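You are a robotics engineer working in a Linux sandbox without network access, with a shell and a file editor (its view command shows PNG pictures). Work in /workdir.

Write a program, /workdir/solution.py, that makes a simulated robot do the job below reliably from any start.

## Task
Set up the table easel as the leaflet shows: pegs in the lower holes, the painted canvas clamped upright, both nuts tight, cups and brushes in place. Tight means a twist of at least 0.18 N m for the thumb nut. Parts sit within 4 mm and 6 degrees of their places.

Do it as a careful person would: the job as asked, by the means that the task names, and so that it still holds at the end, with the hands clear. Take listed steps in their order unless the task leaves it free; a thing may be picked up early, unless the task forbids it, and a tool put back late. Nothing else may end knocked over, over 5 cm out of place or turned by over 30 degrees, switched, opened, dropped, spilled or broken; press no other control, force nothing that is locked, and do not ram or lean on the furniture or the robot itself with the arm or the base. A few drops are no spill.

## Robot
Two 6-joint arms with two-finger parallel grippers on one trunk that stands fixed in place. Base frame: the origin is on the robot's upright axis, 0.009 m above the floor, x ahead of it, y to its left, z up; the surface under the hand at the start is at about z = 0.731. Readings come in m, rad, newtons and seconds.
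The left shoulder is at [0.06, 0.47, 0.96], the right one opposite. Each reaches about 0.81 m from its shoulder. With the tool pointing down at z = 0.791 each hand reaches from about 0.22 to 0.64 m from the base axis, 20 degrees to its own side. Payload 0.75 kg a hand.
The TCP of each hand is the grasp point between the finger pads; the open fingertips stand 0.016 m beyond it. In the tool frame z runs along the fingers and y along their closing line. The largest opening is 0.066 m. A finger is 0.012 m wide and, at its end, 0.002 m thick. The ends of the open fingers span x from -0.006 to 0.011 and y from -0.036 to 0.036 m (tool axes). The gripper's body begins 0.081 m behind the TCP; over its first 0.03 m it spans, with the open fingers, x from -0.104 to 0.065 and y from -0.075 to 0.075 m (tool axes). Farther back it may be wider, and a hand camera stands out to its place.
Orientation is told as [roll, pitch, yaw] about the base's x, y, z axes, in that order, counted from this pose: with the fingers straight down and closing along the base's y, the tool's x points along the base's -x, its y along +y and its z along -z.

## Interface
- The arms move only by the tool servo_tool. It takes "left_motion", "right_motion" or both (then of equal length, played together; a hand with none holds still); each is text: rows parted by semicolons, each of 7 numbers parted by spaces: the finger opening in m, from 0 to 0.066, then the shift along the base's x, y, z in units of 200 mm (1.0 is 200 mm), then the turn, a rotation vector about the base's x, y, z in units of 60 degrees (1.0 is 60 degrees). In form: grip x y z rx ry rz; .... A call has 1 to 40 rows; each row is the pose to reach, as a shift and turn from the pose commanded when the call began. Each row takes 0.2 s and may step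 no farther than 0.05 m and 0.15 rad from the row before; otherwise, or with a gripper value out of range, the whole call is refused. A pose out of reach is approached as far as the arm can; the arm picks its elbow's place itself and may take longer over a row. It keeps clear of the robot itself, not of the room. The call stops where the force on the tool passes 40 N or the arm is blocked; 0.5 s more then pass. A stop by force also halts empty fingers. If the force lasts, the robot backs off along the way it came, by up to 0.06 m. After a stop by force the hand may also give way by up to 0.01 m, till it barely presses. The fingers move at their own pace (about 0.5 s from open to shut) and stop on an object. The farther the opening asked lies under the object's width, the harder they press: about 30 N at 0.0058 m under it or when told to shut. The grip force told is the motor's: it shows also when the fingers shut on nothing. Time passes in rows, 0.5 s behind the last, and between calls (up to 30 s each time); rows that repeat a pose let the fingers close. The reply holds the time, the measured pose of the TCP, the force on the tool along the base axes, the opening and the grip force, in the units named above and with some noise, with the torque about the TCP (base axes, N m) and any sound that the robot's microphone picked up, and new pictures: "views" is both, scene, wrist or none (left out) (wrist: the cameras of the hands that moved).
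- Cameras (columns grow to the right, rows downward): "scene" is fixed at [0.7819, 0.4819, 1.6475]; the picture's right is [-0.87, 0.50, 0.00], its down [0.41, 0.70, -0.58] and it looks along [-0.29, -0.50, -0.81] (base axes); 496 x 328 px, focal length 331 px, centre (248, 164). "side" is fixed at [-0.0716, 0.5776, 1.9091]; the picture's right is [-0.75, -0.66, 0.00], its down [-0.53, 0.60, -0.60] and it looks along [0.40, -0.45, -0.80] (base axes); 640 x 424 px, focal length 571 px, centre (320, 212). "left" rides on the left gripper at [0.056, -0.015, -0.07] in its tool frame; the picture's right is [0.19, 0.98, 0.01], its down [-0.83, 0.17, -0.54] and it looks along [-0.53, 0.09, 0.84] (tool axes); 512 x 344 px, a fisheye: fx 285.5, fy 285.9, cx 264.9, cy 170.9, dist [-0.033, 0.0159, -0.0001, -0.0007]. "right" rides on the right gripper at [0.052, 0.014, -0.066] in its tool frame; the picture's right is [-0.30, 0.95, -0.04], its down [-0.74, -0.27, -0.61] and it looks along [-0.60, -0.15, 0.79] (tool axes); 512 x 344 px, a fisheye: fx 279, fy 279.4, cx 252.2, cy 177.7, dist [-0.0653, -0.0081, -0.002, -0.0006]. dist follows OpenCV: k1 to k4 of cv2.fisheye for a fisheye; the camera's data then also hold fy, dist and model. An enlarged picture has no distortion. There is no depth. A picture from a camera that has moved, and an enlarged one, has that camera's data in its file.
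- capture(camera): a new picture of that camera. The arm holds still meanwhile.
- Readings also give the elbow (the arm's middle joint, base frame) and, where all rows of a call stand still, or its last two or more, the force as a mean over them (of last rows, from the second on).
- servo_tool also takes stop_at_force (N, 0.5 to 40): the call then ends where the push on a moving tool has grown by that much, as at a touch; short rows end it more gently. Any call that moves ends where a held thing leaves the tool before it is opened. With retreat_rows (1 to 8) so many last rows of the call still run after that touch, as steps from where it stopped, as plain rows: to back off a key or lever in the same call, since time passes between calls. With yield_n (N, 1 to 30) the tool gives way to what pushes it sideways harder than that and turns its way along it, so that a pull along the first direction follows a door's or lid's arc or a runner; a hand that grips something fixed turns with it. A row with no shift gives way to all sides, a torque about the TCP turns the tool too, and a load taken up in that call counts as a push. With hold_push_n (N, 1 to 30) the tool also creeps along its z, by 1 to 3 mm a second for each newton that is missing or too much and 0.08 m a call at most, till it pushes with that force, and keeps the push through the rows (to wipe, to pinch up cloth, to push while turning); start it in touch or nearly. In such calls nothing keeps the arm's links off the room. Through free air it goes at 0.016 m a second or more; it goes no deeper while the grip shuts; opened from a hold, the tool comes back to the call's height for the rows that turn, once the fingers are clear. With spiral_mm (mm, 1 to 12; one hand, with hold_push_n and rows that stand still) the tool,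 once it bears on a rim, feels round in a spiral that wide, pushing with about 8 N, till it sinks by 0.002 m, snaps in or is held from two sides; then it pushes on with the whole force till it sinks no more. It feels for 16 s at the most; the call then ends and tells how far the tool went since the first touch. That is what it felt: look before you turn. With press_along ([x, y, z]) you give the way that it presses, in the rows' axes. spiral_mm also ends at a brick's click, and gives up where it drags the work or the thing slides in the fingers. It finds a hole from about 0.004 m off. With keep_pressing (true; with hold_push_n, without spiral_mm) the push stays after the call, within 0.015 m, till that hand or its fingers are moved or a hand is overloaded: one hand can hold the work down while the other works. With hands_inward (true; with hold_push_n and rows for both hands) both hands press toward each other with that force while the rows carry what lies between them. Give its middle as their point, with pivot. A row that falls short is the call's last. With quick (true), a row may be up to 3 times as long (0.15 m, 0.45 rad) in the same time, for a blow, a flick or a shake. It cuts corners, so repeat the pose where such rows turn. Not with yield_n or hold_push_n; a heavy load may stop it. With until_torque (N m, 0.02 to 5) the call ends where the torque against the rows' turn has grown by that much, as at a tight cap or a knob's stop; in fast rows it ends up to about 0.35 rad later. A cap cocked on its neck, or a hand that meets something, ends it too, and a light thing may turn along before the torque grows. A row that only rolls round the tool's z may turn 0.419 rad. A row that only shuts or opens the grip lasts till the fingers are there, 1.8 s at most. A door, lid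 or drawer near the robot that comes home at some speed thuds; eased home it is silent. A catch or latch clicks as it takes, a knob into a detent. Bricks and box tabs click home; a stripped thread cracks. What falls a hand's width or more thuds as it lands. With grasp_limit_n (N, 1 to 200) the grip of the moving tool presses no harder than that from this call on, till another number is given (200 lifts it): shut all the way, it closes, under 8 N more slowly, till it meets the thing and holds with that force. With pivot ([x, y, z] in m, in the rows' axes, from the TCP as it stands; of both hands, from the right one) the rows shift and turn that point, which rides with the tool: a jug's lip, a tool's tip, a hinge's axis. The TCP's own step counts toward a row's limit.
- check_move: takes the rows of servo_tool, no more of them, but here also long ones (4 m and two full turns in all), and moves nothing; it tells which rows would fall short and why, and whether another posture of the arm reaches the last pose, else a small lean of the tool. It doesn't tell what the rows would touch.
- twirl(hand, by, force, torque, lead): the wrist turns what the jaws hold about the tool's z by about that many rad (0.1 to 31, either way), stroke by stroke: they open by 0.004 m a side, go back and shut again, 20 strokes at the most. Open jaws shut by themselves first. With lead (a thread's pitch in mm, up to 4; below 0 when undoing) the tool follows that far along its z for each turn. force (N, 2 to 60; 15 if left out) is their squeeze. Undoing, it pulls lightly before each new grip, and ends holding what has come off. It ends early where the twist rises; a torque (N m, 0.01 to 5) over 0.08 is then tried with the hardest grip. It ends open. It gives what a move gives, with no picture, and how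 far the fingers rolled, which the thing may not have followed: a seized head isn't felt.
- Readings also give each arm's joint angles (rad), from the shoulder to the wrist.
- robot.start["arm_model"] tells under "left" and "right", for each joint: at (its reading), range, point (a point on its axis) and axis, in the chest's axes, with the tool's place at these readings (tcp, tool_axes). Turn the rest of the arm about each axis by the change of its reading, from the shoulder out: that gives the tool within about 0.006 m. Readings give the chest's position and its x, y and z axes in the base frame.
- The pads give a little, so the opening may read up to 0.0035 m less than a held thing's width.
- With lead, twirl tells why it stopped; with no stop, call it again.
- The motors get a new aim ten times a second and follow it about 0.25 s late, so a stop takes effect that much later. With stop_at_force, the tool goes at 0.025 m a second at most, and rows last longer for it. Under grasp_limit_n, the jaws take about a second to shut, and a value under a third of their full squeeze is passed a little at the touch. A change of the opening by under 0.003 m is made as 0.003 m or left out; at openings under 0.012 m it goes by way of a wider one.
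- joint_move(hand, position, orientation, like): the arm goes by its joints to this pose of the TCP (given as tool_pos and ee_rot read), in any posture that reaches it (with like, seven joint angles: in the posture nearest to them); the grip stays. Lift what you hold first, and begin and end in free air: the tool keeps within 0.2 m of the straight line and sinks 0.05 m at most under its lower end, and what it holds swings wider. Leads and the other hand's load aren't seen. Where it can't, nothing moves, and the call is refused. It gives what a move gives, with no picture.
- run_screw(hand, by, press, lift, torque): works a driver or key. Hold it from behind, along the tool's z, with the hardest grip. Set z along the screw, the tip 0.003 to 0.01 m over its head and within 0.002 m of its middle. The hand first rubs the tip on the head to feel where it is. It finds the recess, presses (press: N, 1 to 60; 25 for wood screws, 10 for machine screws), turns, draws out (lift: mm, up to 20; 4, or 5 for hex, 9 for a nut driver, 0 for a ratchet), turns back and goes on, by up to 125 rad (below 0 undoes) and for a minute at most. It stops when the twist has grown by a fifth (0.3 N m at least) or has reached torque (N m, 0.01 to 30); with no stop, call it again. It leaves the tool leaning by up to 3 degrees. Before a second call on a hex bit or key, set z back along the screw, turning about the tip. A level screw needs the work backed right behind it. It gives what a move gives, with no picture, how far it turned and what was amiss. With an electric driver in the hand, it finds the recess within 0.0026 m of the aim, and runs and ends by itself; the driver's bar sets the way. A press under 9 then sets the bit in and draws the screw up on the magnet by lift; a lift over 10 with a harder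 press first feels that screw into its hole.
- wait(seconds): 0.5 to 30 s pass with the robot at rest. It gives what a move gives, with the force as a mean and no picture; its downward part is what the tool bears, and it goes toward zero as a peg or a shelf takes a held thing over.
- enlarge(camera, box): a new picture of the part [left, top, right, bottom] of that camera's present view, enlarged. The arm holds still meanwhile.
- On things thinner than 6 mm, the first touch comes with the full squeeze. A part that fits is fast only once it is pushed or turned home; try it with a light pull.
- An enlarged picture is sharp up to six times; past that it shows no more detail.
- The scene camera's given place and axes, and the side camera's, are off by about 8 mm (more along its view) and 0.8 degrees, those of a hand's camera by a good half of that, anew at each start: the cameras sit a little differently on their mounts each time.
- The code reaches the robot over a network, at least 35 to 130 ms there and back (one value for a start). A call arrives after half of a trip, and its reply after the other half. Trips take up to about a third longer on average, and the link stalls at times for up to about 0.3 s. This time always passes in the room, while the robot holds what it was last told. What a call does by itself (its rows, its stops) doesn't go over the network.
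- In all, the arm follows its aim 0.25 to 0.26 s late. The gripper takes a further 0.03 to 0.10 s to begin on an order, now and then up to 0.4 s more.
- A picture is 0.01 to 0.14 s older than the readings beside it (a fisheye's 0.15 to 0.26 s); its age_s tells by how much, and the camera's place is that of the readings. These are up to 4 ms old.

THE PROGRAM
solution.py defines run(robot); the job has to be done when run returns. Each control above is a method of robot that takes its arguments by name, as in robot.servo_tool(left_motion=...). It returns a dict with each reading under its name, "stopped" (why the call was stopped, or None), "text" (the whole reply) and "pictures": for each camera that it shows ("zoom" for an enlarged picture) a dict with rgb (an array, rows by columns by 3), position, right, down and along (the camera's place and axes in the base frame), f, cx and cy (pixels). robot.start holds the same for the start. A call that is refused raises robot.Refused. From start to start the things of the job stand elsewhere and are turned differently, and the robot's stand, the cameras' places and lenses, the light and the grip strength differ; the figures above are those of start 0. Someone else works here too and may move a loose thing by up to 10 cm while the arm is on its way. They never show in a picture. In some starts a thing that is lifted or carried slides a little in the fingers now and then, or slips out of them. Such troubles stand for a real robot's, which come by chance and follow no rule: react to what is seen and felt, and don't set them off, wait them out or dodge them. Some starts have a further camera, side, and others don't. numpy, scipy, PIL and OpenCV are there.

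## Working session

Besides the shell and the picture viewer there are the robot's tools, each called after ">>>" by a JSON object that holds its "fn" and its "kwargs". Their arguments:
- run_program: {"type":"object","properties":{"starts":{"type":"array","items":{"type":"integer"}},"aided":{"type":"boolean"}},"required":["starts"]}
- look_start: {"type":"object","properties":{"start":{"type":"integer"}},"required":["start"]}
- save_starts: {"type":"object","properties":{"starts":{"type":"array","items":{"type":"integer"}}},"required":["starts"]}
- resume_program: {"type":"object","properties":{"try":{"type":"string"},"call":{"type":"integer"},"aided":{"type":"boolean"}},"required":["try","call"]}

Start 0 reads:
time_s: 0.0
left_tool_pos: [0.2763, 0.0829, 1.0609]
left_ee_rot: [0.016, 0.007, -0.003]
left_wrist_force: [1.0, -0.9, -0.2]
left_ft_torque: [-0.01, -0.02, 0.0]
left_width: 0.0661
left_grasp_force: 0.0
left_joint angles: [1.061, 0.312, 0.0, 1.147, 0.0, 1.7, 1.056]
left_elbow: [0.1331, 0.3401, 1.2269]
right_tool_pos: [0.305, -0.1785, 1.0772]
right_ee_rot: [-0.012, 0.008, 0.002]
right_wrist_force: [0.2, -0.8, 0.2]
right_ft_torque: [-0.01, -0.04, -0.03]
right_width: 0.0661
right_grasp_force: 0.1
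right_joint angles: [0.873, 0.086, 0.0, 1.408, 0.0, 1.663, 0.869]
right_elbow: [0.1142, -0.4049, 1.2541]
chest position: [0.0, 0.0, 0.96]
chest axes: [[1.0, 0.0, 0.0], [0.0, 1.0, 0.0], [0.0, 0.0, 1.0]]
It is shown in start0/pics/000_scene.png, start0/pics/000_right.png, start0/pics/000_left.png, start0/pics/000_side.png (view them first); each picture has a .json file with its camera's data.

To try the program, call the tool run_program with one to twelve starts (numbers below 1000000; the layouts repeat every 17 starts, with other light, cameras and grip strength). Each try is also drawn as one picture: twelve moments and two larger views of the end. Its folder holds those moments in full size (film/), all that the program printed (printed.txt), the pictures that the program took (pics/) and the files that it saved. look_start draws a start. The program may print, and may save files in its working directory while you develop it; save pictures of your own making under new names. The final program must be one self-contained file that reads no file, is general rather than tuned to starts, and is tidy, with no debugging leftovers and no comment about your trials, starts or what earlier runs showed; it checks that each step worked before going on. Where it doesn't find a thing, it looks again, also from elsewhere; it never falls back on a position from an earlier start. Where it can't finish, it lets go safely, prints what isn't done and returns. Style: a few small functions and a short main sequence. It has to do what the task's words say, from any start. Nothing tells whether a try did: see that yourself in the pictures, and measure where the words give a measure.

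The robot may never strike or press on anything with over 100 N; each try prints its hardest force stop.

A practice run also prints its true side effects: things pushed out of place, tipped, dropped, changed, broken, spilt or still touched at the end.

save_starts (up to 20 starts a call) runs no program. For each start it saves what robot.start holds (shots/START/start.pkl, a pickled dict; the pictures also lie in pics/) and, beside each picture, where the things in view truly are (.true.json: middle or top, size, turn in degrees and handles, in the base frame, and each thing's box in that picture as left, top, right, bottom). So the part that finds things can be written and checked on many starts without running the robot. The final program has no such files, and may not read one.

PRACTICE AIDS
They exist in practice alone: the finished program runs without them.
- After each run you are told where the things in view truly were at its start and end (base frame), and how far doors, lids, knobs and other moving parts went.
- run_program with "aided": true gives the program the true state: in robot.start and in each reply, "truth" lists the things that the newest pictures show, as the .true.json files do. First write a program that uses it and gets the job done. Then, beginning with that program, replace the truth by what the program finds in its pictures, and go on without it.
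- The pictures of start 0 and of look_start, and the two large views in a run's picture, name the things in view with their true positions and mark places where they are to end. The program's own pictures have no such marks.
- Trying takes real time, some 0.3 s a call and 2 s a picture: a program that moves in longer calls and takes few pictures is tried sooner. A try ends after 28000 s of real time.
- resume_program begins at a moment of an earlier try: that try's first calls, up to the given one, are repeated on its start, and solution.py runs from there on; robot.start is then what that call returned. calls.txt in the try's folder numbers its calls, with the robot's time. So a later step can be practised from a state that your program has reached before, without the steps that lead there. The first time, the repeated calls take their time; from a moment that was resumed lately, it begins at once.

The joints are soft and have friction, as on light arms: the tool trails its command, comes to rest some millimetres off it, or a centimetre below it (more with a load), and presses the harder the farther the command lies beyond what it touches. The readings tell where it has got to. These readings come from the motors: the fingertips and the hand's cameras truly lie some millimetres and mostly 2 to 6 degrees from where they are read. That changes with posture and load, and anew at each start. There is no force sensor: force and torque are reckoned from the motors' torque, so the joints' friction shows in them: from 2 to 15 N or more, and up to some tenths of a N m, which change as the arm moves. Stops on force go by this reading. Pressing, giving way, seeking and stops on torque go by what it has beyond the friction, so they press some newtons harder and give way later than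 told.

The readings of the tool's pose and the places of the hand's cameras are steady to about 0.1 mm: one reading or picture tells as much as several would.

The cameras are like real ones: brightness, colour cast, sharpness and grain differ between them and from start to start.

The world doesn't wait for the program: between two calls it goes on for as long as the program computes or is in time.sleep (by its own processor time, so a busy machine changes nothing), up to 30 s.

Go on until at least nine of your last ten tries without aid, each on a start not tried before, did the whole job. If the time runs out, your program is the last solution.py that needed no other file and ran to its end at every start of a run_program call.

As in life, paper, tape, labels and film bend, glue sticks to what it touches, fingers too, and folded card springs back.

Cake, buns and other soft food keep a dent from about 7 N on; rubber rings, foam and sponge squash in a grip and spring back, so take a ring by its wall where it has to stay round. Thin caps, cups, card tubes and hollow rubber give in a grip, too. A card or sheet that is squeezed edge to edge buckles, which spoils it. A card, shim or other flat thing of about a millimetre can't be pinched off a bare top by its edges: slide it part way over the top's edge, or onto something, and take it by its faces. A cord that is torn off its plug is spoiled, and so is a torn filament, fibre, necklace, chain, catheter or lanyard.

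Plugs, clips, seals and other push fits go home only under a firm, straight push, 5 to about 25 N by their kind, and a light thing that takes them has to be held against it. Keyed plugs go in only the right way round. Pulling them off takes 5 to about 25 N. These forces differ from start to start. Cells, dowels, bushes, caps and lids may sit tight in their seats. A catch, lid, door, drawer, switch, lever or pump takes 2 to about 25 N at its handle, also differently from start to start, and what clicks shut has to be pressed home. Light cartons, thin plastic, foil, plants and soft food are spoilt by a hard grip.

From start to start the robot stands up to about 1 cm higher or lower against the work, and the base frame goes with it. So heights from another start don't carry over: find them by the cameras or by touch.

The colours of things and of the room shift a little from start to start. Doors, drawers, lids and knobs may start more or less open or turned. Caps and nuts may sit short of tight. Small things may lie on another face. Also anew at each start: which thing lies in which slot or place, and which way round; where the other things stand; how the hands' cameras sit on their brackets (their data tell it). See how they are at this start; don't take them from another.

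```bash
cd /workdir; ls -laR . | head -50; cat start0/pics/*.json; nproc; free -g; python3 -V; pip list 2>/dev/null
```

```text
.:
total 16
drwxr-xr-x  4 agent agent 4096 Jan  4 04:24 .
drwxr-xr-x 22 root  root  4096 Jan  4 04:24 ..
drwxr-xr-x  2 agent agent 4096 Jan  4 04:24 pics
drwxr-xr-x  3 agent agent 4096 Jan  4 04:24 start0

./pics:
total 8
drwxr-xr-x 2 agent agent 4096 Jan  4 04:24 .
drwxr-xr-x 4 agent agent 4096 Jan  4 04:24 ..

./start0:
total 12
drwxr-xr-x 3 agent agent 4096 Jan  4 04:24 .
drwxr-xr-x 4 agent agent 4096 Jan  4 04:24 ..
drwxr-xr-x 2 agent agent 4096 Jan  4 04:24 pics

./start0/pics:
total 1272
drwxr-xr-x 2 agent agent   4096 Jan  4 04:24 .
drwxr-xr-x 3 agent agent   4096 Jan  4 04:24 ..
-rw-r--r-- 1 agent agent    274 Jan  1  1970 000_left.json
-rw-r--r-- 1 agent agent 289386 Jan  1  1970 000_left.png
-rw-r--r-- 1 agent agent    278 Jan  1  1970 000_right.json
-rw-r--r-- 1 agent agent 258382 Jan  1  1970 000_right.png
-rw-r--r-- 1 agent agent    197 Jan  1  1970 000_scene.json
-rw-r--r-- 1 agent agent 269653 Jan  1  1970 000_scene.png
-rw-r--r-- 1 agent agent    198 Jan  1  1970 000_side.json
-rw-r--r-- 1 agent agent 453213 Jan  1  1970 000_side.png
{"position": [0.2214, 0.0667, 1.1319], "right": [-0.188, 0.9821, 0.0043], "down": [0.8318, 0.1568, 0.5324], "along": [0.5223, 0.1037, -0.8465], "f": 285.5, "cx": 264.9, "cy": 170.9, "fy": 285.9, "dist": [-0.033, 0.0159, -0.0001, -0.0007], "model": "fisheye", "age_s": 0.208}{"position": [0.2537, -0.1631, 1.1445], "right": [0.3028, 0.9526, 0.0288], "down": [0.7483, -0.2564, 0.6118], "along": [0.5903, -0.1638, -0.7905], "f": 279.0, "cx": 252.2, "cy": 177.7, "fy": 279.4, "dist": [-0.0653, -0.0081, -0.002, -0.0006], "model": "fisheye", "age_s": 0.206}{"position": [0.7819, 0.4819, 1.6475], "right": [-0.8652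, 0.5015, 0.0], "down": [0.408, 0.7039, -0.5815], "along": [-0.2916, -0.5031, -0.8136], "f": 331.4, "cx": 248.0, "cy": 164.0, "age_s": 0.018}{"position": [-0.0716, 0.5776, 1.9091], "right": [-0.7497, -0.6618, 0.0], "down": [-0.5307, 0.6011, -0.5975], "along": [0.3954, -0.448, -0.8019], "f": 570.9, "cx": 320.0, "cy": 212.0, "age_s": 0.05}2
               total        used        free      shared  buff/cache   available
Mem:               3           0           3           0           0           3
Swap:              0           0           0
Python 3.13.15
```

View /workdir/start0/pics/000_scene.png

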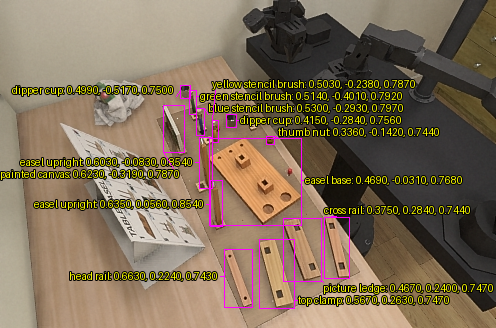

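View /workdir/start0/pics/000_side.png

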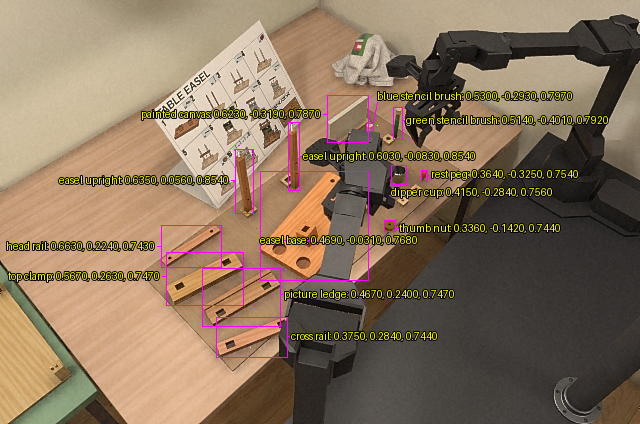

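View /workdir/start0/pics/000_left.png

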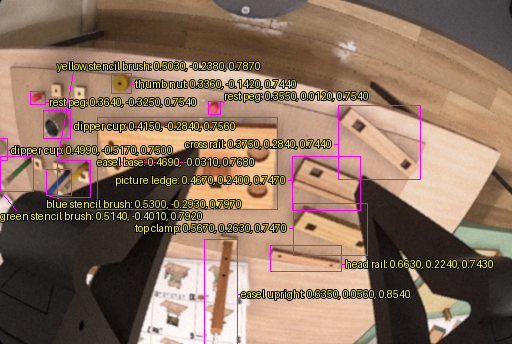

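View /workdir/start0/pics/000_right.png

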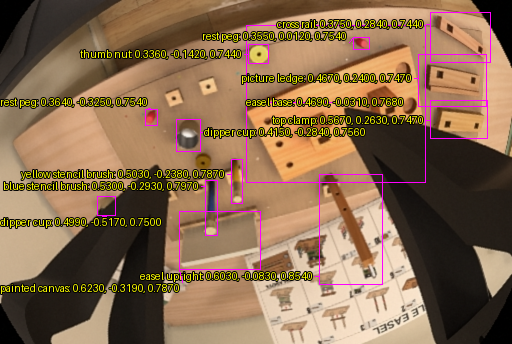

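>>> {"fn": "save_starts", "kwargs": {"starts": [0,1,2,3,4,5,6,7,8,9,10,11,12,13,14,15,16]}}

```text
shots/0: start.pkl, pics/000_scene.true.json, pics/000_right.true.json, pics/000_left.true.json, pics/000_side.true.json
shots/1: start.pkl, pics/000_scene.true.json, pics/000_right.true.json, pics/000_left.true.json, pics/000_side.true.json
shots/2: start.pkl, pics/000_scene.true.json, pics/000_right.true.json, pics/000_left.true.json, pics/000_side.true.json
shots/3: start.pkl, pics/000_scene.true.json, pics/000_right.true.json, pics/000_left.true.json, pics/000_side.true.json
shots/4: start.pkl, pics/000_scene.true.json, pics/000_right.true.json, pics/000_left.true.json, pics/000_side.true.json
shots/5: start.pkl, pics/000_scene.true.json, pics/000_right.true.json, pics/000_left.true.json, pics/000_side.true.json
shots/6: start.pkl, pics/000_scene.true.json, pics/000_right.true.json, pics/000_left.true.json, pics/000_side.true.json
shots/7: start.pkl, pics/000_scene.true.json, pics/000_right.true.json, pics/000_left.true.json, pics/000_side.true.json
shots/8: start.pkl, pics/000_scene.true.json, pics/000_right.true.json, pics/000_left.true.json, pics/000_side.true.json
shots/9: start.pkl, pics/000_scene.true.json, pics/000_right.true.json, pics/000_left.true.json, pics/000_side.true.json
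shots/10: start.pkl, pics/000_scene.true.json, pics/000_right.true.json, pics/000_left.true.json, pics/000_side.true.json
shots/11: start.pkl, pics/000_scene.true.json, pics/000_right.true.json, pics/000_left.true.json, pics/000_side.true.json
shots/12: start.pkl, pics/000_scene.true.json, pics/000_right.true.json, pics/000_left.true.json, pics/000_side.true.json
shots/13: start.pkl, pics/000_scene.true.json, pics/000_right.true.json, pics/000_left.true.json, pics/000_side.true.json
shots/14: start.pkl, pics/000_scene.true.json, pics/000_right.true.json, pics/000_left.true.json, pics/000_side.true.json
shots/15: start.pkl, pics/000_scene.true.json, pics/000_right.true.json, pics/000_left.true.json, pics/000_side.true.json
shots/16: start.pkl, pics/000_scene.true.json, pics/000_right.true.json, pics/000_left.true.json, pics/000_side.true.json
```

```bash
cd /workdir; python3 -c "
import numpy, scipy, cv2, PIL
print(numpy.__version__, scipy.__version__, cv2.__version__, PIL.__version__)"; python3 -m pip list 2>/dev/null; which gcc g++ cc; python3 -c "import matplotlib" ; python3 -c "import torch"; python3 -c "import sklearn"; python3 -c "import numba"; lscpu | head -30
```

```text
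2.3.5 1.16.1 4.12.0 12.3.0which: no gcc in (/usr/local/sbin:/usr/local/bin:/usr/sbin:/usr/bin:/sbin:/bin)
which: no g++ in (/usr/local/sbin:/usr/local/bin:/usr/sbin:/usr/bin:/sbin:/bin)
which: no cc in (/usr/local/sbin:/usr/local/bin:/usr/sbin:/usr/bin:/sbin:/bin)
Traceback (most recent call last):
  File "<string>", line 1, in <module>
    import matplotlib
ModuleNotFoundError: No module named 'matplotlib'
Traceback (most recent call last):
  File "<string>", line 1, in <module>
    import torch
ModuleNotFoundError: No module named 'torch'
Traceback (most recent call last):
  File "<string>", line 1, in <module>
    import sklearn
ModuleNotFoundError: No module named 'sklearn'
Traceback (most recent call last):
  File "<string>", line 1, in <module>
    import numba
ModuleNotFoundError: No module named 'numba'
bash: lscpu: command not found
```

```bash
cd /workdir; ls shots/0 shots/0/pics; for c in scene right left side; do echo $c; cat shots/0/pics/000_$c.true.json; echo; done; python3 -c "
import pickle
d=pickle.load(open('shots/0/start.pkl','rb'))
for k,v in d.items():
    if k!='pictures': print(k,':',v)
for k,v in d['pictures'].items(): print(k,{a:(b if a!='rgb' else b.shape) for a,b in v.items()})
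"
```

```text
shots/0:
pics
start.pkl

shots/0/pics:
000_left.json
000_left.png
000_left.true.json
000_right.json
000_right.png
000_right.true.json
000_scene.json
000_scene.png
000_scene.true.json
000_side.json
000_side.png
000_side.true.json
scene
{"time_s": 0.0, "things": [{"name": "easel base", "centre": [0.469, -0.031, 0.768], "size": [0.296, 0.15, 0.062], "yaw": -83.0, "tilt": 0, "foot_top_z": [0.737, 0.799], "box": [209, 138, 301, 225]}, {"name": "easel upright", "centre": [0.635, 0.056, 0.854], "size": [0.018, 0.014, 0.235], "yaw": 87.0, "tilt": 0, "foot_top_z": [0.737, 0.972], "box": [210, 180, 222, 226]}, {"name": "rest peg", "centre": [0.364, -0.325, 0.754], "size": [0.014, 0.014, 0.034], "yaw": -155.0, "tilt": 0, "foot_top_z": [0.737, 0.771]}, {"name": "easel upright", "centre": [0.603, -0.083, 0.854], "size": [0.018, 0.014, 0.235], "yaw": 98.0, "tilt": 0, "foot_top_z": [0.737, 0.972], "box": [199, 137, 212, 188]}, {"name": "rest peg", "centre": [0.355, 0.012, 0.754], "size": [0.014, 0.014, 0.034], "yaw": 116.0, "tilt": 0, "foot_top_z": [0.737, 0.771]}, {"name": "cross rail", "centre": [0.375, 0.284, 0.744], "size": [0.176, 0.028, 0.014], "yaw": 65.0, "tilt": 0, "foot_top_z": [0.737, 0.751], "box": [324, 217, 349, 278]}, {"name": "picture ledge", "centre": [0.467, 0.24, 0.747], "size": [0.176, 0.048, 0.021], "yaw": 76.0, "tilt": 0, "foot_top_z": [0.737, 0.758], "box": [283, 218, 321, 281]}, {"name": "top clamp", "centre": [0.567, 0.263, 0.747], "size": [0.176, 0.045, 0.02], "yaw": -106.0, "tilt": 0, "foot_top_z": [0.737, 0.757], "box": [259, 239, 294, 308]}, {"name": "head rail", "centre": [0.663, 0.224, 0.743], "size": [0.156, 0.022, 0.012], "yaw": -98.0, "tilt": 0, "foot_top_z": [0.737, 0.749], "box": [224, 249, 252, 307]}, {"name": "painted canvas", "centre":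 [0.623, -0.319, 0.787], "size": [0.15, 0.012, 0.1], "yaw": 87.0, "tilt": 0, "foot_top_z": [0.737, 0.837], "box": [163, 105, 184, 152]}, {"name": "dipper cup", "centre": [0.415, -0.284, 0.756], "size": [0.036, 0.034, 0.038], "yaw": 107.0, "tilt": 0, "foot_top_z": [0.737, 0.775], "box": [226, 114, 236, 127]}, {"name": "dipper cup", "centre": [0.499, -0.517, 0.75], "size": [0.036, 0.034, 0.038], "yaw": -92.0, "tilt": 0, "foot_top_z": [0.731, 0.769], "box": [180, 85, 190, 98]}, {"name": "blue stencil brush", "centre": [0.53, -0.293, 0.797], "size": [0.017, 0.017, 0.121], "yaw": -135.0, "tilt": 0, "foot_top_z": [0.737, 0.858], "box": [196, 108, 204, 135]}, {"name": "green stencil brush", "centre": [0.514, -0.401, 0.792], "size": [0.014, 0.014, 0.111], "yaw": -108.0, "tilt": 0, "foot_top_z": [0.737, 0.848], "box": [189, 90, 196, 114]}, {"name": "yellow stencil brush", "centre": [0.503, -0.238, 0.787], "size": [0.012, 0.012, 0.101], "yaw": -61.0, "tilt": 0, "foot_top_z": [0.737, 0.838], "box": [212, 120, 218, 142]}, {"name": "thumb nut", "centre": [0.336, -0.142, 0.744], "size": [0.027, 0.027, 0.015], "yaw": -28.0, "tilt": 0, "foot_top_z": [0.737, 0.752], "box": [266, 136, 274, 144]}]}
right
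{"time_s": 0.0, "things": [{"name": "easel base", "centre": [0.469, -0.031, 0.768], "size": [0.296, 0.15, 0.062], "yaw": -83.0, "tilt": 0, "foot_top_z": [0.737, 0.799], "box": [246, 25, 425, 182]}, {"name": "easel upright", "centre": [0.635, 0.056, 0.854], "size": [0.018, 0.014, 0.235], "yaw": 87.0, "tilt": 0, "foot_top_z": [0.737, 0.972]}, {"name": "rest peg", "centre": [0.364, -0.325, 0.754], "size": [0.014, 0.014, 0.034], "yaw": -155.0, "tilt": 0, "foot_top_z": [0.737, 0.771], "box": [145, 109, 157, 125]}, {"name": "easel upright", "centre": [0.603, -0.083, 0.854], "size": [0.018, 0.014, 0.235], "yaw": 98.0, "tilt": 0, "foot_top_z": [0.737, 0.972], "box": [319, 174, 382, 284]}, {"name": "rest peg", "centre": [0.355, 0.012, 0.754], "size": [0.014, 0.014, 0.034], "yaw": 116.0, "tilt": 0, "foot_top_z": [0.737, 0.771], "box": [353, 37, 369, 49]}, {"name": "cross rail", "centre": [0.375, 0.284, 0.744], "size": [0.176, 0.028, 0.014], "yaw": 65.0, "tilt": 0, "foot_top_z": [0.737, 0.751], "box": [430, 12, 490, 62]}, {"name": "picture ledge", "centre": [0.467, 0.24, 0.747], "size": [0.176, 0.048, 0.021], "yaw": 76.0, "tilt": 0, "foot_top_z": [0.737, 0.758], "box": [418, 54, 486, 106]}, {"name": "top clamp", "centre": [0.567, 0.263, 0.747], "size": [0.176, 0.045, 0.02], "yaw": -106.0, "tilt": 0, "foot_top_z": [0.737, 0.757], "box": [430, 100, 487, 138]}, {"name": "head rail", "centre": [0.663, 0.224, 0.743], "size": [0.156, 0.022, 0.012], "yaw": -98.0, "tilt": 0, "foot_top_z": [0.737, 0.749]}, {"name": "painted canvas", "centre": [0.623, -0.319, 0.787], "size": [0.15, 0.012, 0.1], "yaw": 87.0, "tilt": 0, "foot_top_z": [0.737, 0.837], "box": [179, 211, 260, 269]}, {"name": "dipper cup", "centre": [0.415, -0.284, 0.756], "size": [0.036, 0.034, 0.038], "yaw": 107.0, "tilt": 0, "foot_top_z":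 [0.737, 0.775], "box": [176, 119, 200, 151]}, {"name": "dipper cup", "centre": [0.499, -0.517, 0.75], "size": [0.036, 0.034, 0.038], "yaw": -92.0, "tilt": 0, "foot_top_z": [0.731, 0.769], "box": [97, 196, 115, 215]}, {"name": "blue stencil brush", "centre": [0.53, -0.293, 0.797], "size": [0.017, 0.017, 0.121], "yaw": -135.0, "tilt": 0, "foot_top_z": [0.737, 0.858], "box": [205, 180, 217, 235]}, {"name": "green stencil brush", "centre": [0.514, -0.401, 0.792], "size": [0.014, 0.014, 0.111], "yaw": -108.0, "tilt": 0, "foot_top_z": [0.737, 0.848]}, {"name": "yellow stencil brush", "centre": [0.503, -0.238, 0.787], "size": [0.012, 0.012, 0.101], "yaw": -61.0, "tilt": 0, "foot_top_z": [0.737, 0.838], "box": [231, 159, 242, 203]}, {"name": "thumb nut", "centre": [0.336, -0.142, 0.744], "size": [0.027, 0.027, 0.015], "yaw": -28.0, "tilt": 0, "foot_top_z": [0.737, 0.752], "box": [248, 44, 268, 63]}]}
left
{"time_s": 0.0, "things": [{"name": "easel base", "centre": [0.469, -0.031, 0.768], "size": [0.296, 0.15, 0.062], "yaw": -83.0, "tilt": 0, "foot_top_z": [0.737, 0.799], "box": [97, 117, 277, 209]}, {"name": "easel upright", "centre": [0.635, 0.056, 0.854], "size": [0.018, 0.014, 0.235], "yaw": 87.0, "tilt": 0, "foot_top_z": [0.737, 0.972], "box": [204, 239, 237, 348]}, {"name": "rest peg", "centre": [0.364, -0.325, 0.754], "size": [0.014, 0.014, 0.034], "yaw": -155.0, "tilt": 0, "foot_top_z": [0.737, 0.771], "box": [30, 91, 45, 104]}, {"name": "easel upright", "centre": [0.603, -0.083, 0.854], "size": [0.018, 0.014, 0.235], "yaw": 98.0, "tilt": 0, "foot_top_z": [0.737, 0.972]}, {"name": "rest peg", "centre": [0.355, 0.012, 0.754], "size": [0.014, 0.014, 0.034], "yaw": 116.0, "tilt": 0, "foot_top_z": [0.737, 0.771], "box": [208, 101, 220, 114]}, {"name": "cross rail", "centre":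 [0.375, 0.284, 0.744], "size": [0.176, 0.028, 0.014], "yaw": 65.0, "tilt": 0, "foot_top_z": [0.737, 0.751], "box": [338, 105, 420, 179]}, {"name": "picture ledge", "centre": [0.467, 0.24, 0.747], "size": [0.176, 0.048, 0.021], "yaw": 76.0, "tilt": 0, "foot_top_z": [0.737, 0.758], "box": [292, 156, 360, 210]}, {"name": "top clamp", "centre": [0.567, 0.263, 0.747], "size": [0.176, 0.045, 0.02], "yaw": -106.0, "tilt": 0, "foot_top_z": [0.737, 0.757], "box": [293, 203, 367, 255]}, {"name": "head rail", "centre": [0.663, 0.224, 0.743], "size": [0.156, 0.022, 0.012], "yaw": -98.0, "tilt": 0, "foot_top_z": [0.737, 0.749], "box": [270, 245, 341, 271]}, {"name": "painted canvas", "centre": [0.623, -0.319, 0.787], "size": [0.15, 0.012, 0.1], "yaw": 87.0, "tilt": 0, "foot_top_z": [0.737, 0.837]}, {"name": "dipper cup", "centre": [0.415, -0.284, 0.756], "size": [0.036, 0.034, 0.038], "yaw": 107.0, "tilt": 0, "foot_top_z": [0.737, 0.775], "box": [43, 110, 70, 138]}, {"name": "dipper cup", "centre": [0.499, -0.517, 0.75], "size": [0.036, 0.034, 0.038], "yaw": -92.0, "tilt": 0, "foot_top_z": [0.731, 0.769], "box": [-12, 138, 7, 160]}, {"name": "blue stencil brush", "centre": [0.53, -0.293, 0.797], "size": [0.017, 0.017, 0.121], "yaw": -135.0, "tilt": 0, "foot_top_z": [0.737, 0.858], "box": [46, 169, 71, 195]}, {"name": "green stencil brush", "centre": [0.514, -0.401, 0.792], "size": [0.014, 0.014, 0.111], "yaw": -108.0, "tilt": 0, "foot_top_z": [0.737, 0.848], "box": [0, 156, 33, 191]}, {"name": "yellow stencil brush", "centre": [0.503, -0.238, 0.787], "size": [0.012, 0.012, 0.101], "yaw": -61.0, "tilt": 0, "foot_top_z": [0.737, 0.838], "box": [57, 160, 90, 197]}, {"name": "thumb nut", "centre": [0.336, -0.142, 0.744], "size": [0.027, 0.027, 0.015], "yaw": -28.0, "tilt": 0, "foot_top_z":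 [0.737, 0.752], "box": [111, 73, 131, 93]}]}
side
{"time_s": 0.0, "things": [{"name": "easel base", "centre": [0.469, -0.031, 0.768], "size": [0.296, 0.15, 0.062], "yaw": -83.0, "tilt": 0, "foot_top_z": [0.737, 0.799], "box": [260, 171, 368, 280]}, {"name": "easel upright", "centre": [0.635, 0.056, 0.854], "size": [0.018, 0.014, 0.235], "yaw": 87.0, "tilt": 0, "foot_top_z": [0.737, 0.972], "box": [235, 149, 253, 213]}, {"name": "rest peg", "centre": [0.364, -0.325, 0.754], "size": [0.014, 0.014, 0.034], "yaw": -155.0, "tilt": 0, "foot_top_z": [0.737, 0.771], "box": [421, 170, 427, 181]}, {"name": "easel upright", "centre": [0.603, -0.083, 0.854], "size": [0.018, 0.014, 0.235], "yaw": 98.0, "tilt": 0, "foot_top_z": [0.737, 0.972], "box": [288, 122, 299, 190]}, {"name": "rest peg", "centre": [0.355, 0.012, 0.754], "size": [0.014, 0.014, 0.034], "yaw": 116.0, "tilt": 0, "foot_top_z": [0.737, 0.771]}, {"name": "cross rail", "centre": [0.375, 0.284, 0.744], "size": [0.176, 0.028, 0.014], "yaw": 65.0, "tilt": 0, "foot_top_z": [0.737, 0.751], "box": [216, 317, 287, 357]}, {"name": "picture ledge", "centre": [0.467, 0.24, 0.747], "size": [0.176, 0.048, 0.021], "yaw": 76.0, "tilt": 0, "foot_top_z": [0.737, 0.758], "box": [202, 268, 280, 326]}, {"name": "top clamp", "centre": [0.567, 0.263, 0.747], "size": [0.176, 0.045, 0.02], "yaw": -106.0, "tilt": 0, "foot_top_z": [0.737, 0.757], "box": [166, 252, 243, 305]}, {"name": "head rail", "centre": [0.663, 0.224, 0.743], "size": [0.156, 0.022, 0.012], "yaw": -98.0, "tilt": 0, "foot_top_z": [0.737, 0.749], "box": [161, 225, 221, 267]}, {"name": "painted canvas", "centre": [0.623, -0.319, 0.787], "size": [0.15, 0.012, 0.1], "yaw": 87.0, "tilt": 0, "foot_top_z": [0.737, 0.837], "box": [327, 95, 368, 142]}, {"name": "dipper cup", "centre":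 [0.415, -0.284, 0.756], "size": [0.036, 0.034, 0.038], "yaw": 107.0, "tilt": 0, "foot_top_z": [0.737, 0.775], "box": [391, 165, 406, 184]}, {"name": "dipper cup", "centre": [0.499, -0.517, 0.75], "size": [0.036, 0.034, 0.038], "yaw": -92.0, "tilt": 0, "foot_top_z": [0.731, 0.769]}, {"name": "blue stencil brush", "centre": [0.53, -0.293, 0.797], "size": [0.017, 0.017, 0.121], "yaw": -135.0, "tilt": 0, "foot_top_z": [0.737, 0.858], "box": [366, 123, 373, 131]}, {"name": "green stencil brush", "centre": [0.514, -0.401, 0.792], "size": [0.014, 0.014, 0.111], "yaw": -108.0, "tilt": 0, "foot_top_z": [0.737, 0.848], "box": [393, 107, 402, 139]}, {"name": "yellow stencil brush", "centre": [0.503, -0.238, 0.787], "size": [0.012, 0.012, 0.101], "yaw": -61.0, "tilt": 0, "foot_top_z": [0.737, 0.838]}, {"name": "thumb nut", "centre": [0.336, -0.142, 0.744], "size": [0.027, 0.027, 0.015], "yaw": -28.0, "tilt": 0, "foot_top_z": [0.737, 0.752], "box": [384, 220, 395, 231]}]}
stopped : None
text : time_s: 0.0
left_tool_pos: [0.2763, 0.0829, 1.0609]
left_ee_rot: [0.016, 0.007, -0.003]
left_wrist_force: [1.0, -0.9, -0.2]
left_ft_torque: [-0.01, -0.02, 0.0]
left_width: 0.0661
left_grasp_force: 0.0
left_joint angles: [1.061, 0.312, 0.0, 1.147, 0.0, 1.7, 1.056]
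left_elbow: [0.1331, 0.3401, 1.2269]
right_tool_pos: [0.305, -0.1785, 1.0772]
right_ee_rot: [-0.012, 0.008, 0.002]
right_wrist_force: [0.2, -0.8, 0.2]
right_ft_torque: [-0.01, -0.04, -0.03]
right_width: 0.0661
right_grasp_force: 0.1
right_joint angles: [0.873, 0.086, 0.0, 1.408, 0.0, 1.663, 0.869]
right_elbow: [0.1142, -0.4049, 1.2541]
chest position: [0.0, 0.0, 0.96]
chest axes: [[1.0, 0.0, 0.0], [0.0, 1.0, 0.0], [0.0, 0.0, 1.0]]
time_s : 0.0
left_tool_pos : [0.2763, 0.0829, 1.0609]
left_ee_rot : [0.016, 0.007, -0.003]
left_wrist_force : [1.0, -0.9, -0.2]
left_ft_torque : [-0.01, -0.02, 0.0]
left_width : 0.0661
left_grasp_force : 0.0
left_joint angles : [1.061, 0.312, 0.0, 1.147, 0.0, 1.7, 1.056]
left_elbow : [0.1331, 0.3401, 1.2269]
right_tool_pos : [0.305, -0.1785, 1.0772]
right_ee_rot : [-0.012, 0.008, 0.002]
right_wrist_force : [0.2, -0.8, 0.2]
right_ft_torque : [-0.01, -0.04, -0.03]
right_width : 0.0661
right_grasp_force : 0.1
right_joint angles : [0.873, 0.086, 0.0, 1.408, 0.0, 1.663, 0.869]
right_elbow : [0.1142, -0.4049, 1.2541]
chest position : [0.0, 0.0, 0.96]
chest axes : [[1.0, 0.0, 0.0], [0.0, 1.0, 0.0], [0.0, 0.0, 1.0]]
arm_model : {'left': {'at': [1.06116, 0.31294, 0.0, 1.14633, -0.00017, 1.7003, 1.05662], 'range': [[-3.05433, 3.05433], [-1.81514, 1.22173], [0.0, 0.0], [0.03491, 3.10669], [-3.05433, 3.05433], [-1.8326, 2.19911], [-3.05433, 3.05433]], 'point': [[0.06, 0.47, -0.0481], [0.06, 0.47, 0.0], [0.06, 0.47, 0.0], [0.1327, 0.3399, 0.2671], [0.2297, 0.1664, 0.2893], [0.2782, 0.0797, 0.3005], [0.2773, 0.0813, 0.1957]], 'axis': [[0.0, 0.0, -1.0], [0.8729, 0.4879, 0.0], [0.0, 0.0, 0.0], [0.8729, 0.4879, 0.0], [-0.4849, 0.8675, -0.1113], [0.8729, 0.4879, 0.0002], [0.0086, -0.0158, 0.9998]], 'slides': [False, False, False, False, False, False, False], 'tcp':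 [0.2765, 0.0828, 0.1008], 'tool_axes': [[-1.0, 0.0037, 0.0078], [0.0038, 0.9999, 0.0158], [-0.0078, 0.0158, -0.9998]]}, 'right': {'at': [0.87232, 0.08482, 0.0, 1.40935, -0.0007, 1.6633, 0.86952], 'range': [[-3.05433, 3.05433], [-1.81514, 1.22173], [0.0, 0.0], [0.03491, 3.10669], [-3.05433, 3.05433], [-1.8326, 2.19911], [-3.05433, 3.05433]], 'point': [[0.06, -0.47, -0.048], [0.06, -0.47, 0.0], [0.06, -0.47, 0.0], [0.1145, -0.4051, 0.2939], [0.2427, -0.2524, 0.3092], [0.3069, -0.1761, 0.3169], [0.3059, -0.1774, 0.2121]], 'axis': [[0.0, 0.0, 1.0], [-0.7658, 0.6431, 0.0], [0.0, 0.0, 0.0], [-0.7658, 0.6431, 0.0], [0.6412, 0.7635, 0.0766], [-0.7657, 0.6432, -0.0007], [-0.0097, -0.0125, -0.9999]], 'slides': [False, False, False, False, False, False, False], 'tcp': [0.305, -0.1786, 0.1171], 'tool_axes': [[-1.0, -0.0018, 0.0089], [-0.0019, 0.9999, -0.0125], [-0.0089, -0.0125, -0.9999]]}}
scene {'position': array([0.7819, 0.4819, 1.6475]), 'right': array([-0.8652,  0.5015,  0.    ]), 'down': array([ 0.408 ,  0.7039, -0.5815]), 'along': array([-0.2916, -0.5031, -0.8136]), 'f': 331.4, 'cx': 248.0, 'cy': 164.0, 'age_s': 0.018, 'rgb': (328, 496, 3)}
right {'position': array([ 0.2537, -0.1631,  1.1445]), 'right': array([0.3028, 0.9526, 0.0288]), 'down': array([ 0.7483, -0.2564,  0.6118]), 'along': array([ 0.5903, -0.1638, -0.7905]), 'f': 279.0, 'cx': 252.2, 'cy': 177.7, 'fy': 279.4, 'dist': array([-0.0653, -0.0081, -0.002 , -0.0006]), 'model': 'fisheye', 'age_s': 0.206, 'rgb': (344, 512, 3)}
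left {'position': array([0.2214, 0.0667, 1.1319]), 'right': array([-0.188 ,  0.9821,  0.0043]), 'down': array([0.8318, 0.1568, 0.5324]), 'along': array([ 0.5223,  0.1037, -0.8465]), 'f': 285.5, 'cx': 264.9, 'cy': 170.9, 'fy': 285.9, 'dist': array([-0.033 ,  0.0159, -0.0001, -0.0007]), 'model': 'fisheye', 'age_s': 0.208, 'rgb': (344, 512, 3)}
side {'position': array([-0.0716,  0.5776,  1.9091]), 'right': array([-0.7497, -0.6618,  0.    ]), 'down': array([-0.5307,  0.6011, -0.5975]), 'along': array([ 0.3954, -0.448 , -0.8019]), 'f': 570.9, 'cx': 320.0, 'cy': 212.0, 'age_s': 0.05, 'rgb': (424, 640, 3)}
```

```bash
cd /workdir; cat > solution.py <<'EOF'
import numpy as np
def run(robot):
    print(robot.start["pictures"].keys())
    def z(cam, box):
        r = robot.enlarge(camera=cam, box=box)
        p = r["pictures"]["zoom"]
        print(cam, box, p["rgb"].shape, {k: v for k, v in p.items() if k != "rgb"}, r["text"][:200])
    z("side", [150, 10, 330, 210])
    z("side", [160, 80, 260, 180])
    z("side", [210, 30, 310, 130])
    z("side", [200, 110, 310, 210])
    z("scene", [50, 110, 210, 270])
    z("scene", [150, 80, 310, 230])
    z("scene", [210, 200, 360, 320])
    z("scene", [160, 80, 260, 150])
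    z("scene", [200, 130, 310, 230])
    z("side", [150, 210, 300, 370])
    z("right", [140, 80, 270, 260])
    z("right", [230, 20, 430, 200])
    z("right", [240, 180, 440, 344])
EOF
```

```text
(no output)
```

>>> {"fn": "run_program", "kwargs": {"starts": [0], "aided": true}}

```text
start 0: the program ran to its end; ended at 1 s after 13 calls; force stops 0; side effects: none; picture: runs/002_start0/film.png
truly, at the start (base frame, m): easel base middle [0.469, -0.031, 0.768], turned -83.0 degrees; easel upright middle [0.635, 0.056, 0.854], turned 87.0 degrees; rest peg middle [0.364, -0.325, 0.754], turned -155.0 degrees; easel upright middle [0.603, -0.083, 0.854], turned 98.0 degrees; rest peg middle [0.355, 0.012, 0.754], turned 116.0 degrees; cross rail middle [0.375, 0.284, 0.744], turned 65.0 degrees; picture ledge middle [0.467, 0.24, 0.747], turned 76.0 degrees; top clamp middle [0.567, 0.263, 0.747], turned -106.0 degrees; head rail middle [0.663, 0.224, 0.743], turned -98.0 degrees; painted canvas middle [0.623, -0.319, 0.787], turned 87.0 degrees; dipper cup middle [0.415, -0.284, 0.756], turned 107.0 degrees; dipper cup middle [0.499, -0.517, 0.75], turned -92.0 degrees; blue stencil brush middle [0.53, -0.293, 0.797], turned -135.0 degrees; green stencil brush middle [0.514, -0.401, 0.792], turned -108.0 degrees; yellow stencil brush middle [0.503, -0.238, 0.787], turned -61.0 degrees; thumb nut middle [0.336, -0.142, 0.744], turned -28.0 degrees
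truly, at the end (base frame, m): easel base middle [0.469, -0.031, 0.768], turned -83.0 degrees; easel upright middle [0.635, 0.056, 0.854], turned 87.0 degrees; rest peg middle [0.364, -0.325, 0.754], turned -155.0 degrees; easel upright middle [0.603, -0.083, 0.854], turned 98.0 degrees; rest peg middle [0.355, 0.012, 0.754], turned 116.0 degrees; cross rail middle [0.375, 0.284, 0.744], turned 65.0 degrees; picture ledge middle [0.467, 0.24, 0.747], turned 76.0 degrees; top clamp middle [0.567, 0.263, 0.747], turned -106.0 degrees; head rail middle [0.663, 0.224, 0.743], turned -98.0 degrees; painted canvas middle [0.623, -0.319, 0.787], turned 87.0 degrees; dipper cup middle [0.415, -0.284, 0.756], turned 107.0 degrees; dipper cup middle [0.499, -0.517, 0.75], turned -92.0 degrees; blue stencil brush middle [0.53, -0.293, 0.797], turned -135.0 degrees; green stencil brush middle [0.514, -0.401, 0.792], turned -108.0 degrees; yellow stencil brush middle [0.503, -0.238, 0.787], turned -61.0 degrees; thumb nut middle [0.336, -0.142, 0.744], turned -28.0 degrees
19, 0.4819, 1.6475]), 'right': array([-0.8652,  0.5015,  0.    ]), 'down': array([ 0.408 ,  0.7039, -0.5815]), 'along': array([-0.2916, -0.5031, -0.8136]), 'f': 724.6, 'cx': 287.4, 'cy': 183.7, 'age_s': 0.031} 2.19 times; it has an f, cx and cy of its own
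scene [210, 200, 360, 320] (328, 496, 3) {'position': array([0.7819, 0.4819, 1.6475]), 'right': array([-0.8652,  0.5015,  0.    ]), 'down': array([ 0.408 ,  0.7039, -0.5815]), 'along': array([-0.2916, -0.5031, -0.8136]), 'f': 905.7, 'cx': 146.9, 'cy': -98.4, 'age_s': 0.048} 2.73 times; it has an f, cx and cy of its own
scene [160, 80, 260, 150] (328, 496, 3) {'position': array([0.7819, 0.4819, 1.6475]), 'right': array([-0.8652,  0.5015,  0.    ]), 'down': array([ 0.408 ,  0.7039, -0.5815]), 'along': array([-0.2916, -0.5031, -0.8136]), 'f': 1552.6, 'cx': 426.1, 'cy': 393.6, 'age_s': 0.041} 4.68 times; it has an f, cx and cy of its own
scene [200, 130, 310, 230] (328, 496, 3) {'position': array([0.7819, 0.4819, 1.6475]), 'right': array([-0.8652,  0.5015,  0.    ]), 'down': array([ 0.408 ,  0.7039, -0.5815]), 'along': array([-0.2916, -0.5031, -0.8136]), 'f': 1086.8, 'cx': 225.0, 'cy': 111.5, 'age_s': 0.044} 3.28 times; it has an f, cx and cy of its own
side [150, 210, 300, 370] (424, 640, 3) {'position': array([-0.0716,  0.5776,  1.9091]), 'right': array([-0.7497, -0.6618,  0.    ]), 'down': array([-0.5307,  0.6011, -0.5975]), 'along': array([ 0.3954, -0.448 , -0.8019]), 'f': 1512.8, 'cx': 571.8, 'cy': 5.3, 'age_s': 0.036} 2.65 times; it has an f, cx and cy of its own
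right [140, 80, 270, 260] (512, 512, 3) {'position': array([ 0.2535, -0.1629,  1.1445]), 'right': array([0.3028, 0.9526, 0.0293]), 'down': array([ 0.7489, -0.2568,  0.6109]), 'along': array([ 0.5895, -0.1631, -0.7912]), 'f': 706.0, 'cx': 393.2, 'cy': 280.0, 'age_s': 0.219} 2.53 times; it has an f, cx and cy of its own
right [230, 20, 430, 200] (512, 512, 3) {'position': array([ 0.2535, -0.1629,  1.1445]), 'right': array([0.3028, 0.9526, 0.0293]), 'down': array([ 0.7489, -0.2568,  0.6109]), 'along': array([ 0.5895, -0.1631, -0.7912]), 'f': 488.9, 'cx': 44.9, 'cy': 438.9, 'age_s': 0.222} 1.75 times; it has an f, cx and cy of its own
right [240, 180, 440, 344] (512, 512, 3) {'position': array([ 0.2535, -0.1629,  1.1445]), 'right': array([0.3028, 0.9526, 0.0293]), 'down': array([ 0.7489, -0.2568,  0.6109]), 'along': array([ 0.5895, -0.1631, -0.7912]), 'f': 450.7, 'cx': 23.1, 'cy': 37.8, 'age_s': 0.192} 1.62 times; it has an f, cx and cy of its own
```

```bash
cd /workdir; ls -R runs/002_start0; cat runs/002_start0/calls.txt; cat runs/002_start0/printed.txt | cut -c1-300
```

```text
runs/002_start0:
calls.txt
film
film.png
pics
printed.txt
solution.py

runs/002_start0/film:
00_0s.png
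01_0s.png
02_0s.png
03_0s.png
04_0s.png
05_0s.png
06_1s.png
07_1s.png
08_1s.png
09_1s.png
10_1s.png
11_1s.png

runs/002_start0/pics:
000_left.json
000_left.png
000_right.json
000_right.png
000_scene.json
000_scene.png
000_side.json
000_side.png
001_zoom.json
001_zoom.png
002_zoom.json
002_zoom.png
003_zoom.json
003_zoom.png
004_zoom.json
004_zoom.png
005_zoom.json
005_zoom.png
006_zoom.json
006_zoom.png
007_zoom.json
007_zoom.png
008_zoom.json
008_zoom.png
009_zoom.json
009_zoom.png
010_zoom.json
010_zoom.png
011_zoom.json
011_zoom.png
012_zoom.json
012_zoom.png
013_zoom.json
013_zoom.png
1 0.1 s enlarge
2 0.1 s enlarge
3 0.2 s enlarge
4 0.3 s enlarge
5 0.3 s enlarge
6 0.4 s enlarge
7 0.4 s enlarge
8 0.5 s enlarge
9 0.6 s enlarge
10 0.6 s enlarge
11 0.7 s enlarge
12 0.8 s enlarge
13 0.8 s enlarge
dict_keys(['scene', 'right', 'left', 'side'])
side [150, 10, 330, 210] (424, 640, 3) {'position': array([-0.0716,  0.5776,  1.9091]), 'right': array([-0.7497, -0.6618,  0.    ]), 'down': array([-0.5307,  0.6011, -0.5975]), 'along': array([ 0.3954, -0.448 , -0.8019]), 'f': 1210.2, 'cx': 489.6, 'cy': 428.2, 'age_s': 0.043} 2.12 times; it has an f
side [160, 80, 260, 180] (424, 640, 3) {'position': array([-0.0716,  0.5776,  1.9091]), 'right': array([-0.7497, -0.6618,  0.    ]), 'down': array([-0.5307,  0.6011, -0.5975]), 'along': array([ 0.3954, -0.448 , -0.8019]), 'f': 2420.5, 'cx': 786.4, 'cy': 559.7, 'age_s': 0.046} 4.24 times; it has an f
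side [210, 30, 310, 130] (424, 640, 3) {'position': array([-0.0716,  0.5776,  1.9091]), 'right': array([-0.7497, -0.6618,  0.    ]), 'down': array([-0.5307,  0.6011, -0.5975]), 'along': array([ 0.3954, -0.448 , -0.8019]), 'f': 2420.5, 'cx': 574.4, 'cy': 771.7, 'age_s': 0.04} 4.24 times; it has an f,
side [200, 110, 310, 210] (424, 640, 3) {'position': array([-0.0716,  0.5776,  1.9091]), 'right': array([-0.7497, -0.6618,  0.    ]), 'down': array([-0.5307,  0.6011, -0.5975]), 'along': array([ 0.3954, -0.448 , -0.8019]), 'f': 2420.5, 'cx': 595.6, 'cy': 432.5, 'age_s': 0.043} 4.24 times; it has an 
scene [50, 110, 210, 270] (328, 496, 3) {'position': array([0.7819, 0.4819, 1.6475]), 'right': array([-0.8652,  0.5015,  0.    ]), 'down': array([ 0.408 ,  0.7039, -0.5815]), 'along': array([-0.2916, -0.5031, -0.8136]), 'f': 679.3, 'cx': 489.9, 'cy': 110.7, 'age_s': 0.038} 2.05 times; it has an f, c
scene [150, 80, 310, 230] (328, 496, 3) {'position': array([0.7819, 0.4819, 1.6475]), 'right': array([-0.8652,  0.5015,  0.    ]), 'down': array([ 0.408 ,  0.7039, -0.5815]), 'along': array([-0.2916, -0.5031, -0.8136]), 'f': 724.6, 'cx': 287.4, 'cy': 183.7, 'age_s': 0.031} 2.19 times; it has an f, c
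scene [210, 200, 360, 320] (328, 496, 3) {'position': array([0.7819, 0.4819, 1.6475]), 'right': array([-0.8652,  0.5015,  0.    ]), 'down': array([ 0.408 ,  0.7039, -0.5815]), 'along': array([-0.2916, -0.5031, -0.8136]), 'f': 905.7, 'cx': 146.9, 'cy': -98.4, 'age_s': 0.048} 2.73 times; it has an f, 
scene [160, 80, 260, 150] (328, 496, 3) {'position': array([0.7819, 0.4819, 1.6475]), 'right': array([-0.8652,  0.5015,  0.    ]), 'down': array([ 0.408 ,  0.7039, -0.5815]), 'along': array([-0.2916, -0.5031, -0.8136]), 'f': 1552.6, 'cx': 426.1, 'cy': 393.6, 'age_s': 0.041} 4.68 times; it has an f, 
scene [200, 130, 310, 230] (328, 496, 3) {'position': array([0.7819, 0.4819, 1.6475]), 'right': array([-0.8652,  0.5015,  0.    ]), 'down': array([ 0.408 ,  0.7039, -0.5815]), 'along': array([-0.2916, -0.5031, -0.8136]), 'f': 1086.8, 'cx': 225.0, 'cy': 111.5, 'age_s': 0.044} 3.28 times; it has an f,
side [150, 210, 300, 370] (424, 640, 3) {'position': array([-0.0716,  0.5776,  1.9091]), 'right': array([-0.7497, -0.6618,  0.    ]), 'down': array([-0.5307,  0.6011, -0.5975]), 'along': array([ 0.3954, -0.448 , -0.8019]), 'f': 1512.8, 'cx': 571.8, 'cy': 5.3, 'age_s': 0.036} 2.65 times; it has an f,
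right [140, 80, 270, 260] (512, 512, 3) {'position': array([ 0.2535, -0.1629,  1.1445]), 'right': array([0.3028, 0.9526, 0.0293]), 'down': array([ 0.7489, -0.2568,  0.6109]), 'along': array([ 0.5895, -0.1631, -0.7912]), 'f': 706.0, 'cx': 393.2, 'cy': 280.0, 'age_s': 0.219} 2.53 times; it has an f, c
right [230, 20, 430, 200] (512, 512, 3) {'position': array([ 0.2535, -0.1629,  1.1445]), 'right': array([0.3028, 0.9526, 0.0293]), 'down': array([ 0.7489, -0.2568,  0.6109]), 'along': array([ 0.5895, -0.1631, -0.7912]), 'f': 488.9, 'cx': 44.9, 'cy': 438.9, 'age_s': 0.222} 1.75 times; it has an f, cx
right [240, 180, 440, 344] (512, 512, 3) {'position': array([ 0.2535, -0.1629,  1.1445]), 'right': array([0.3028, 0.9526, 0.0293]), 'down': array([ 0.7489, -0.2568,  0.6109]), 'along': array([ 0.5895, -0.1631, -0.7912]), 'f': 450.7, 'cx': 23.1, 'cy': 37.8, 'age_s': 0.192} 1.62 times; it has an f, cx
```

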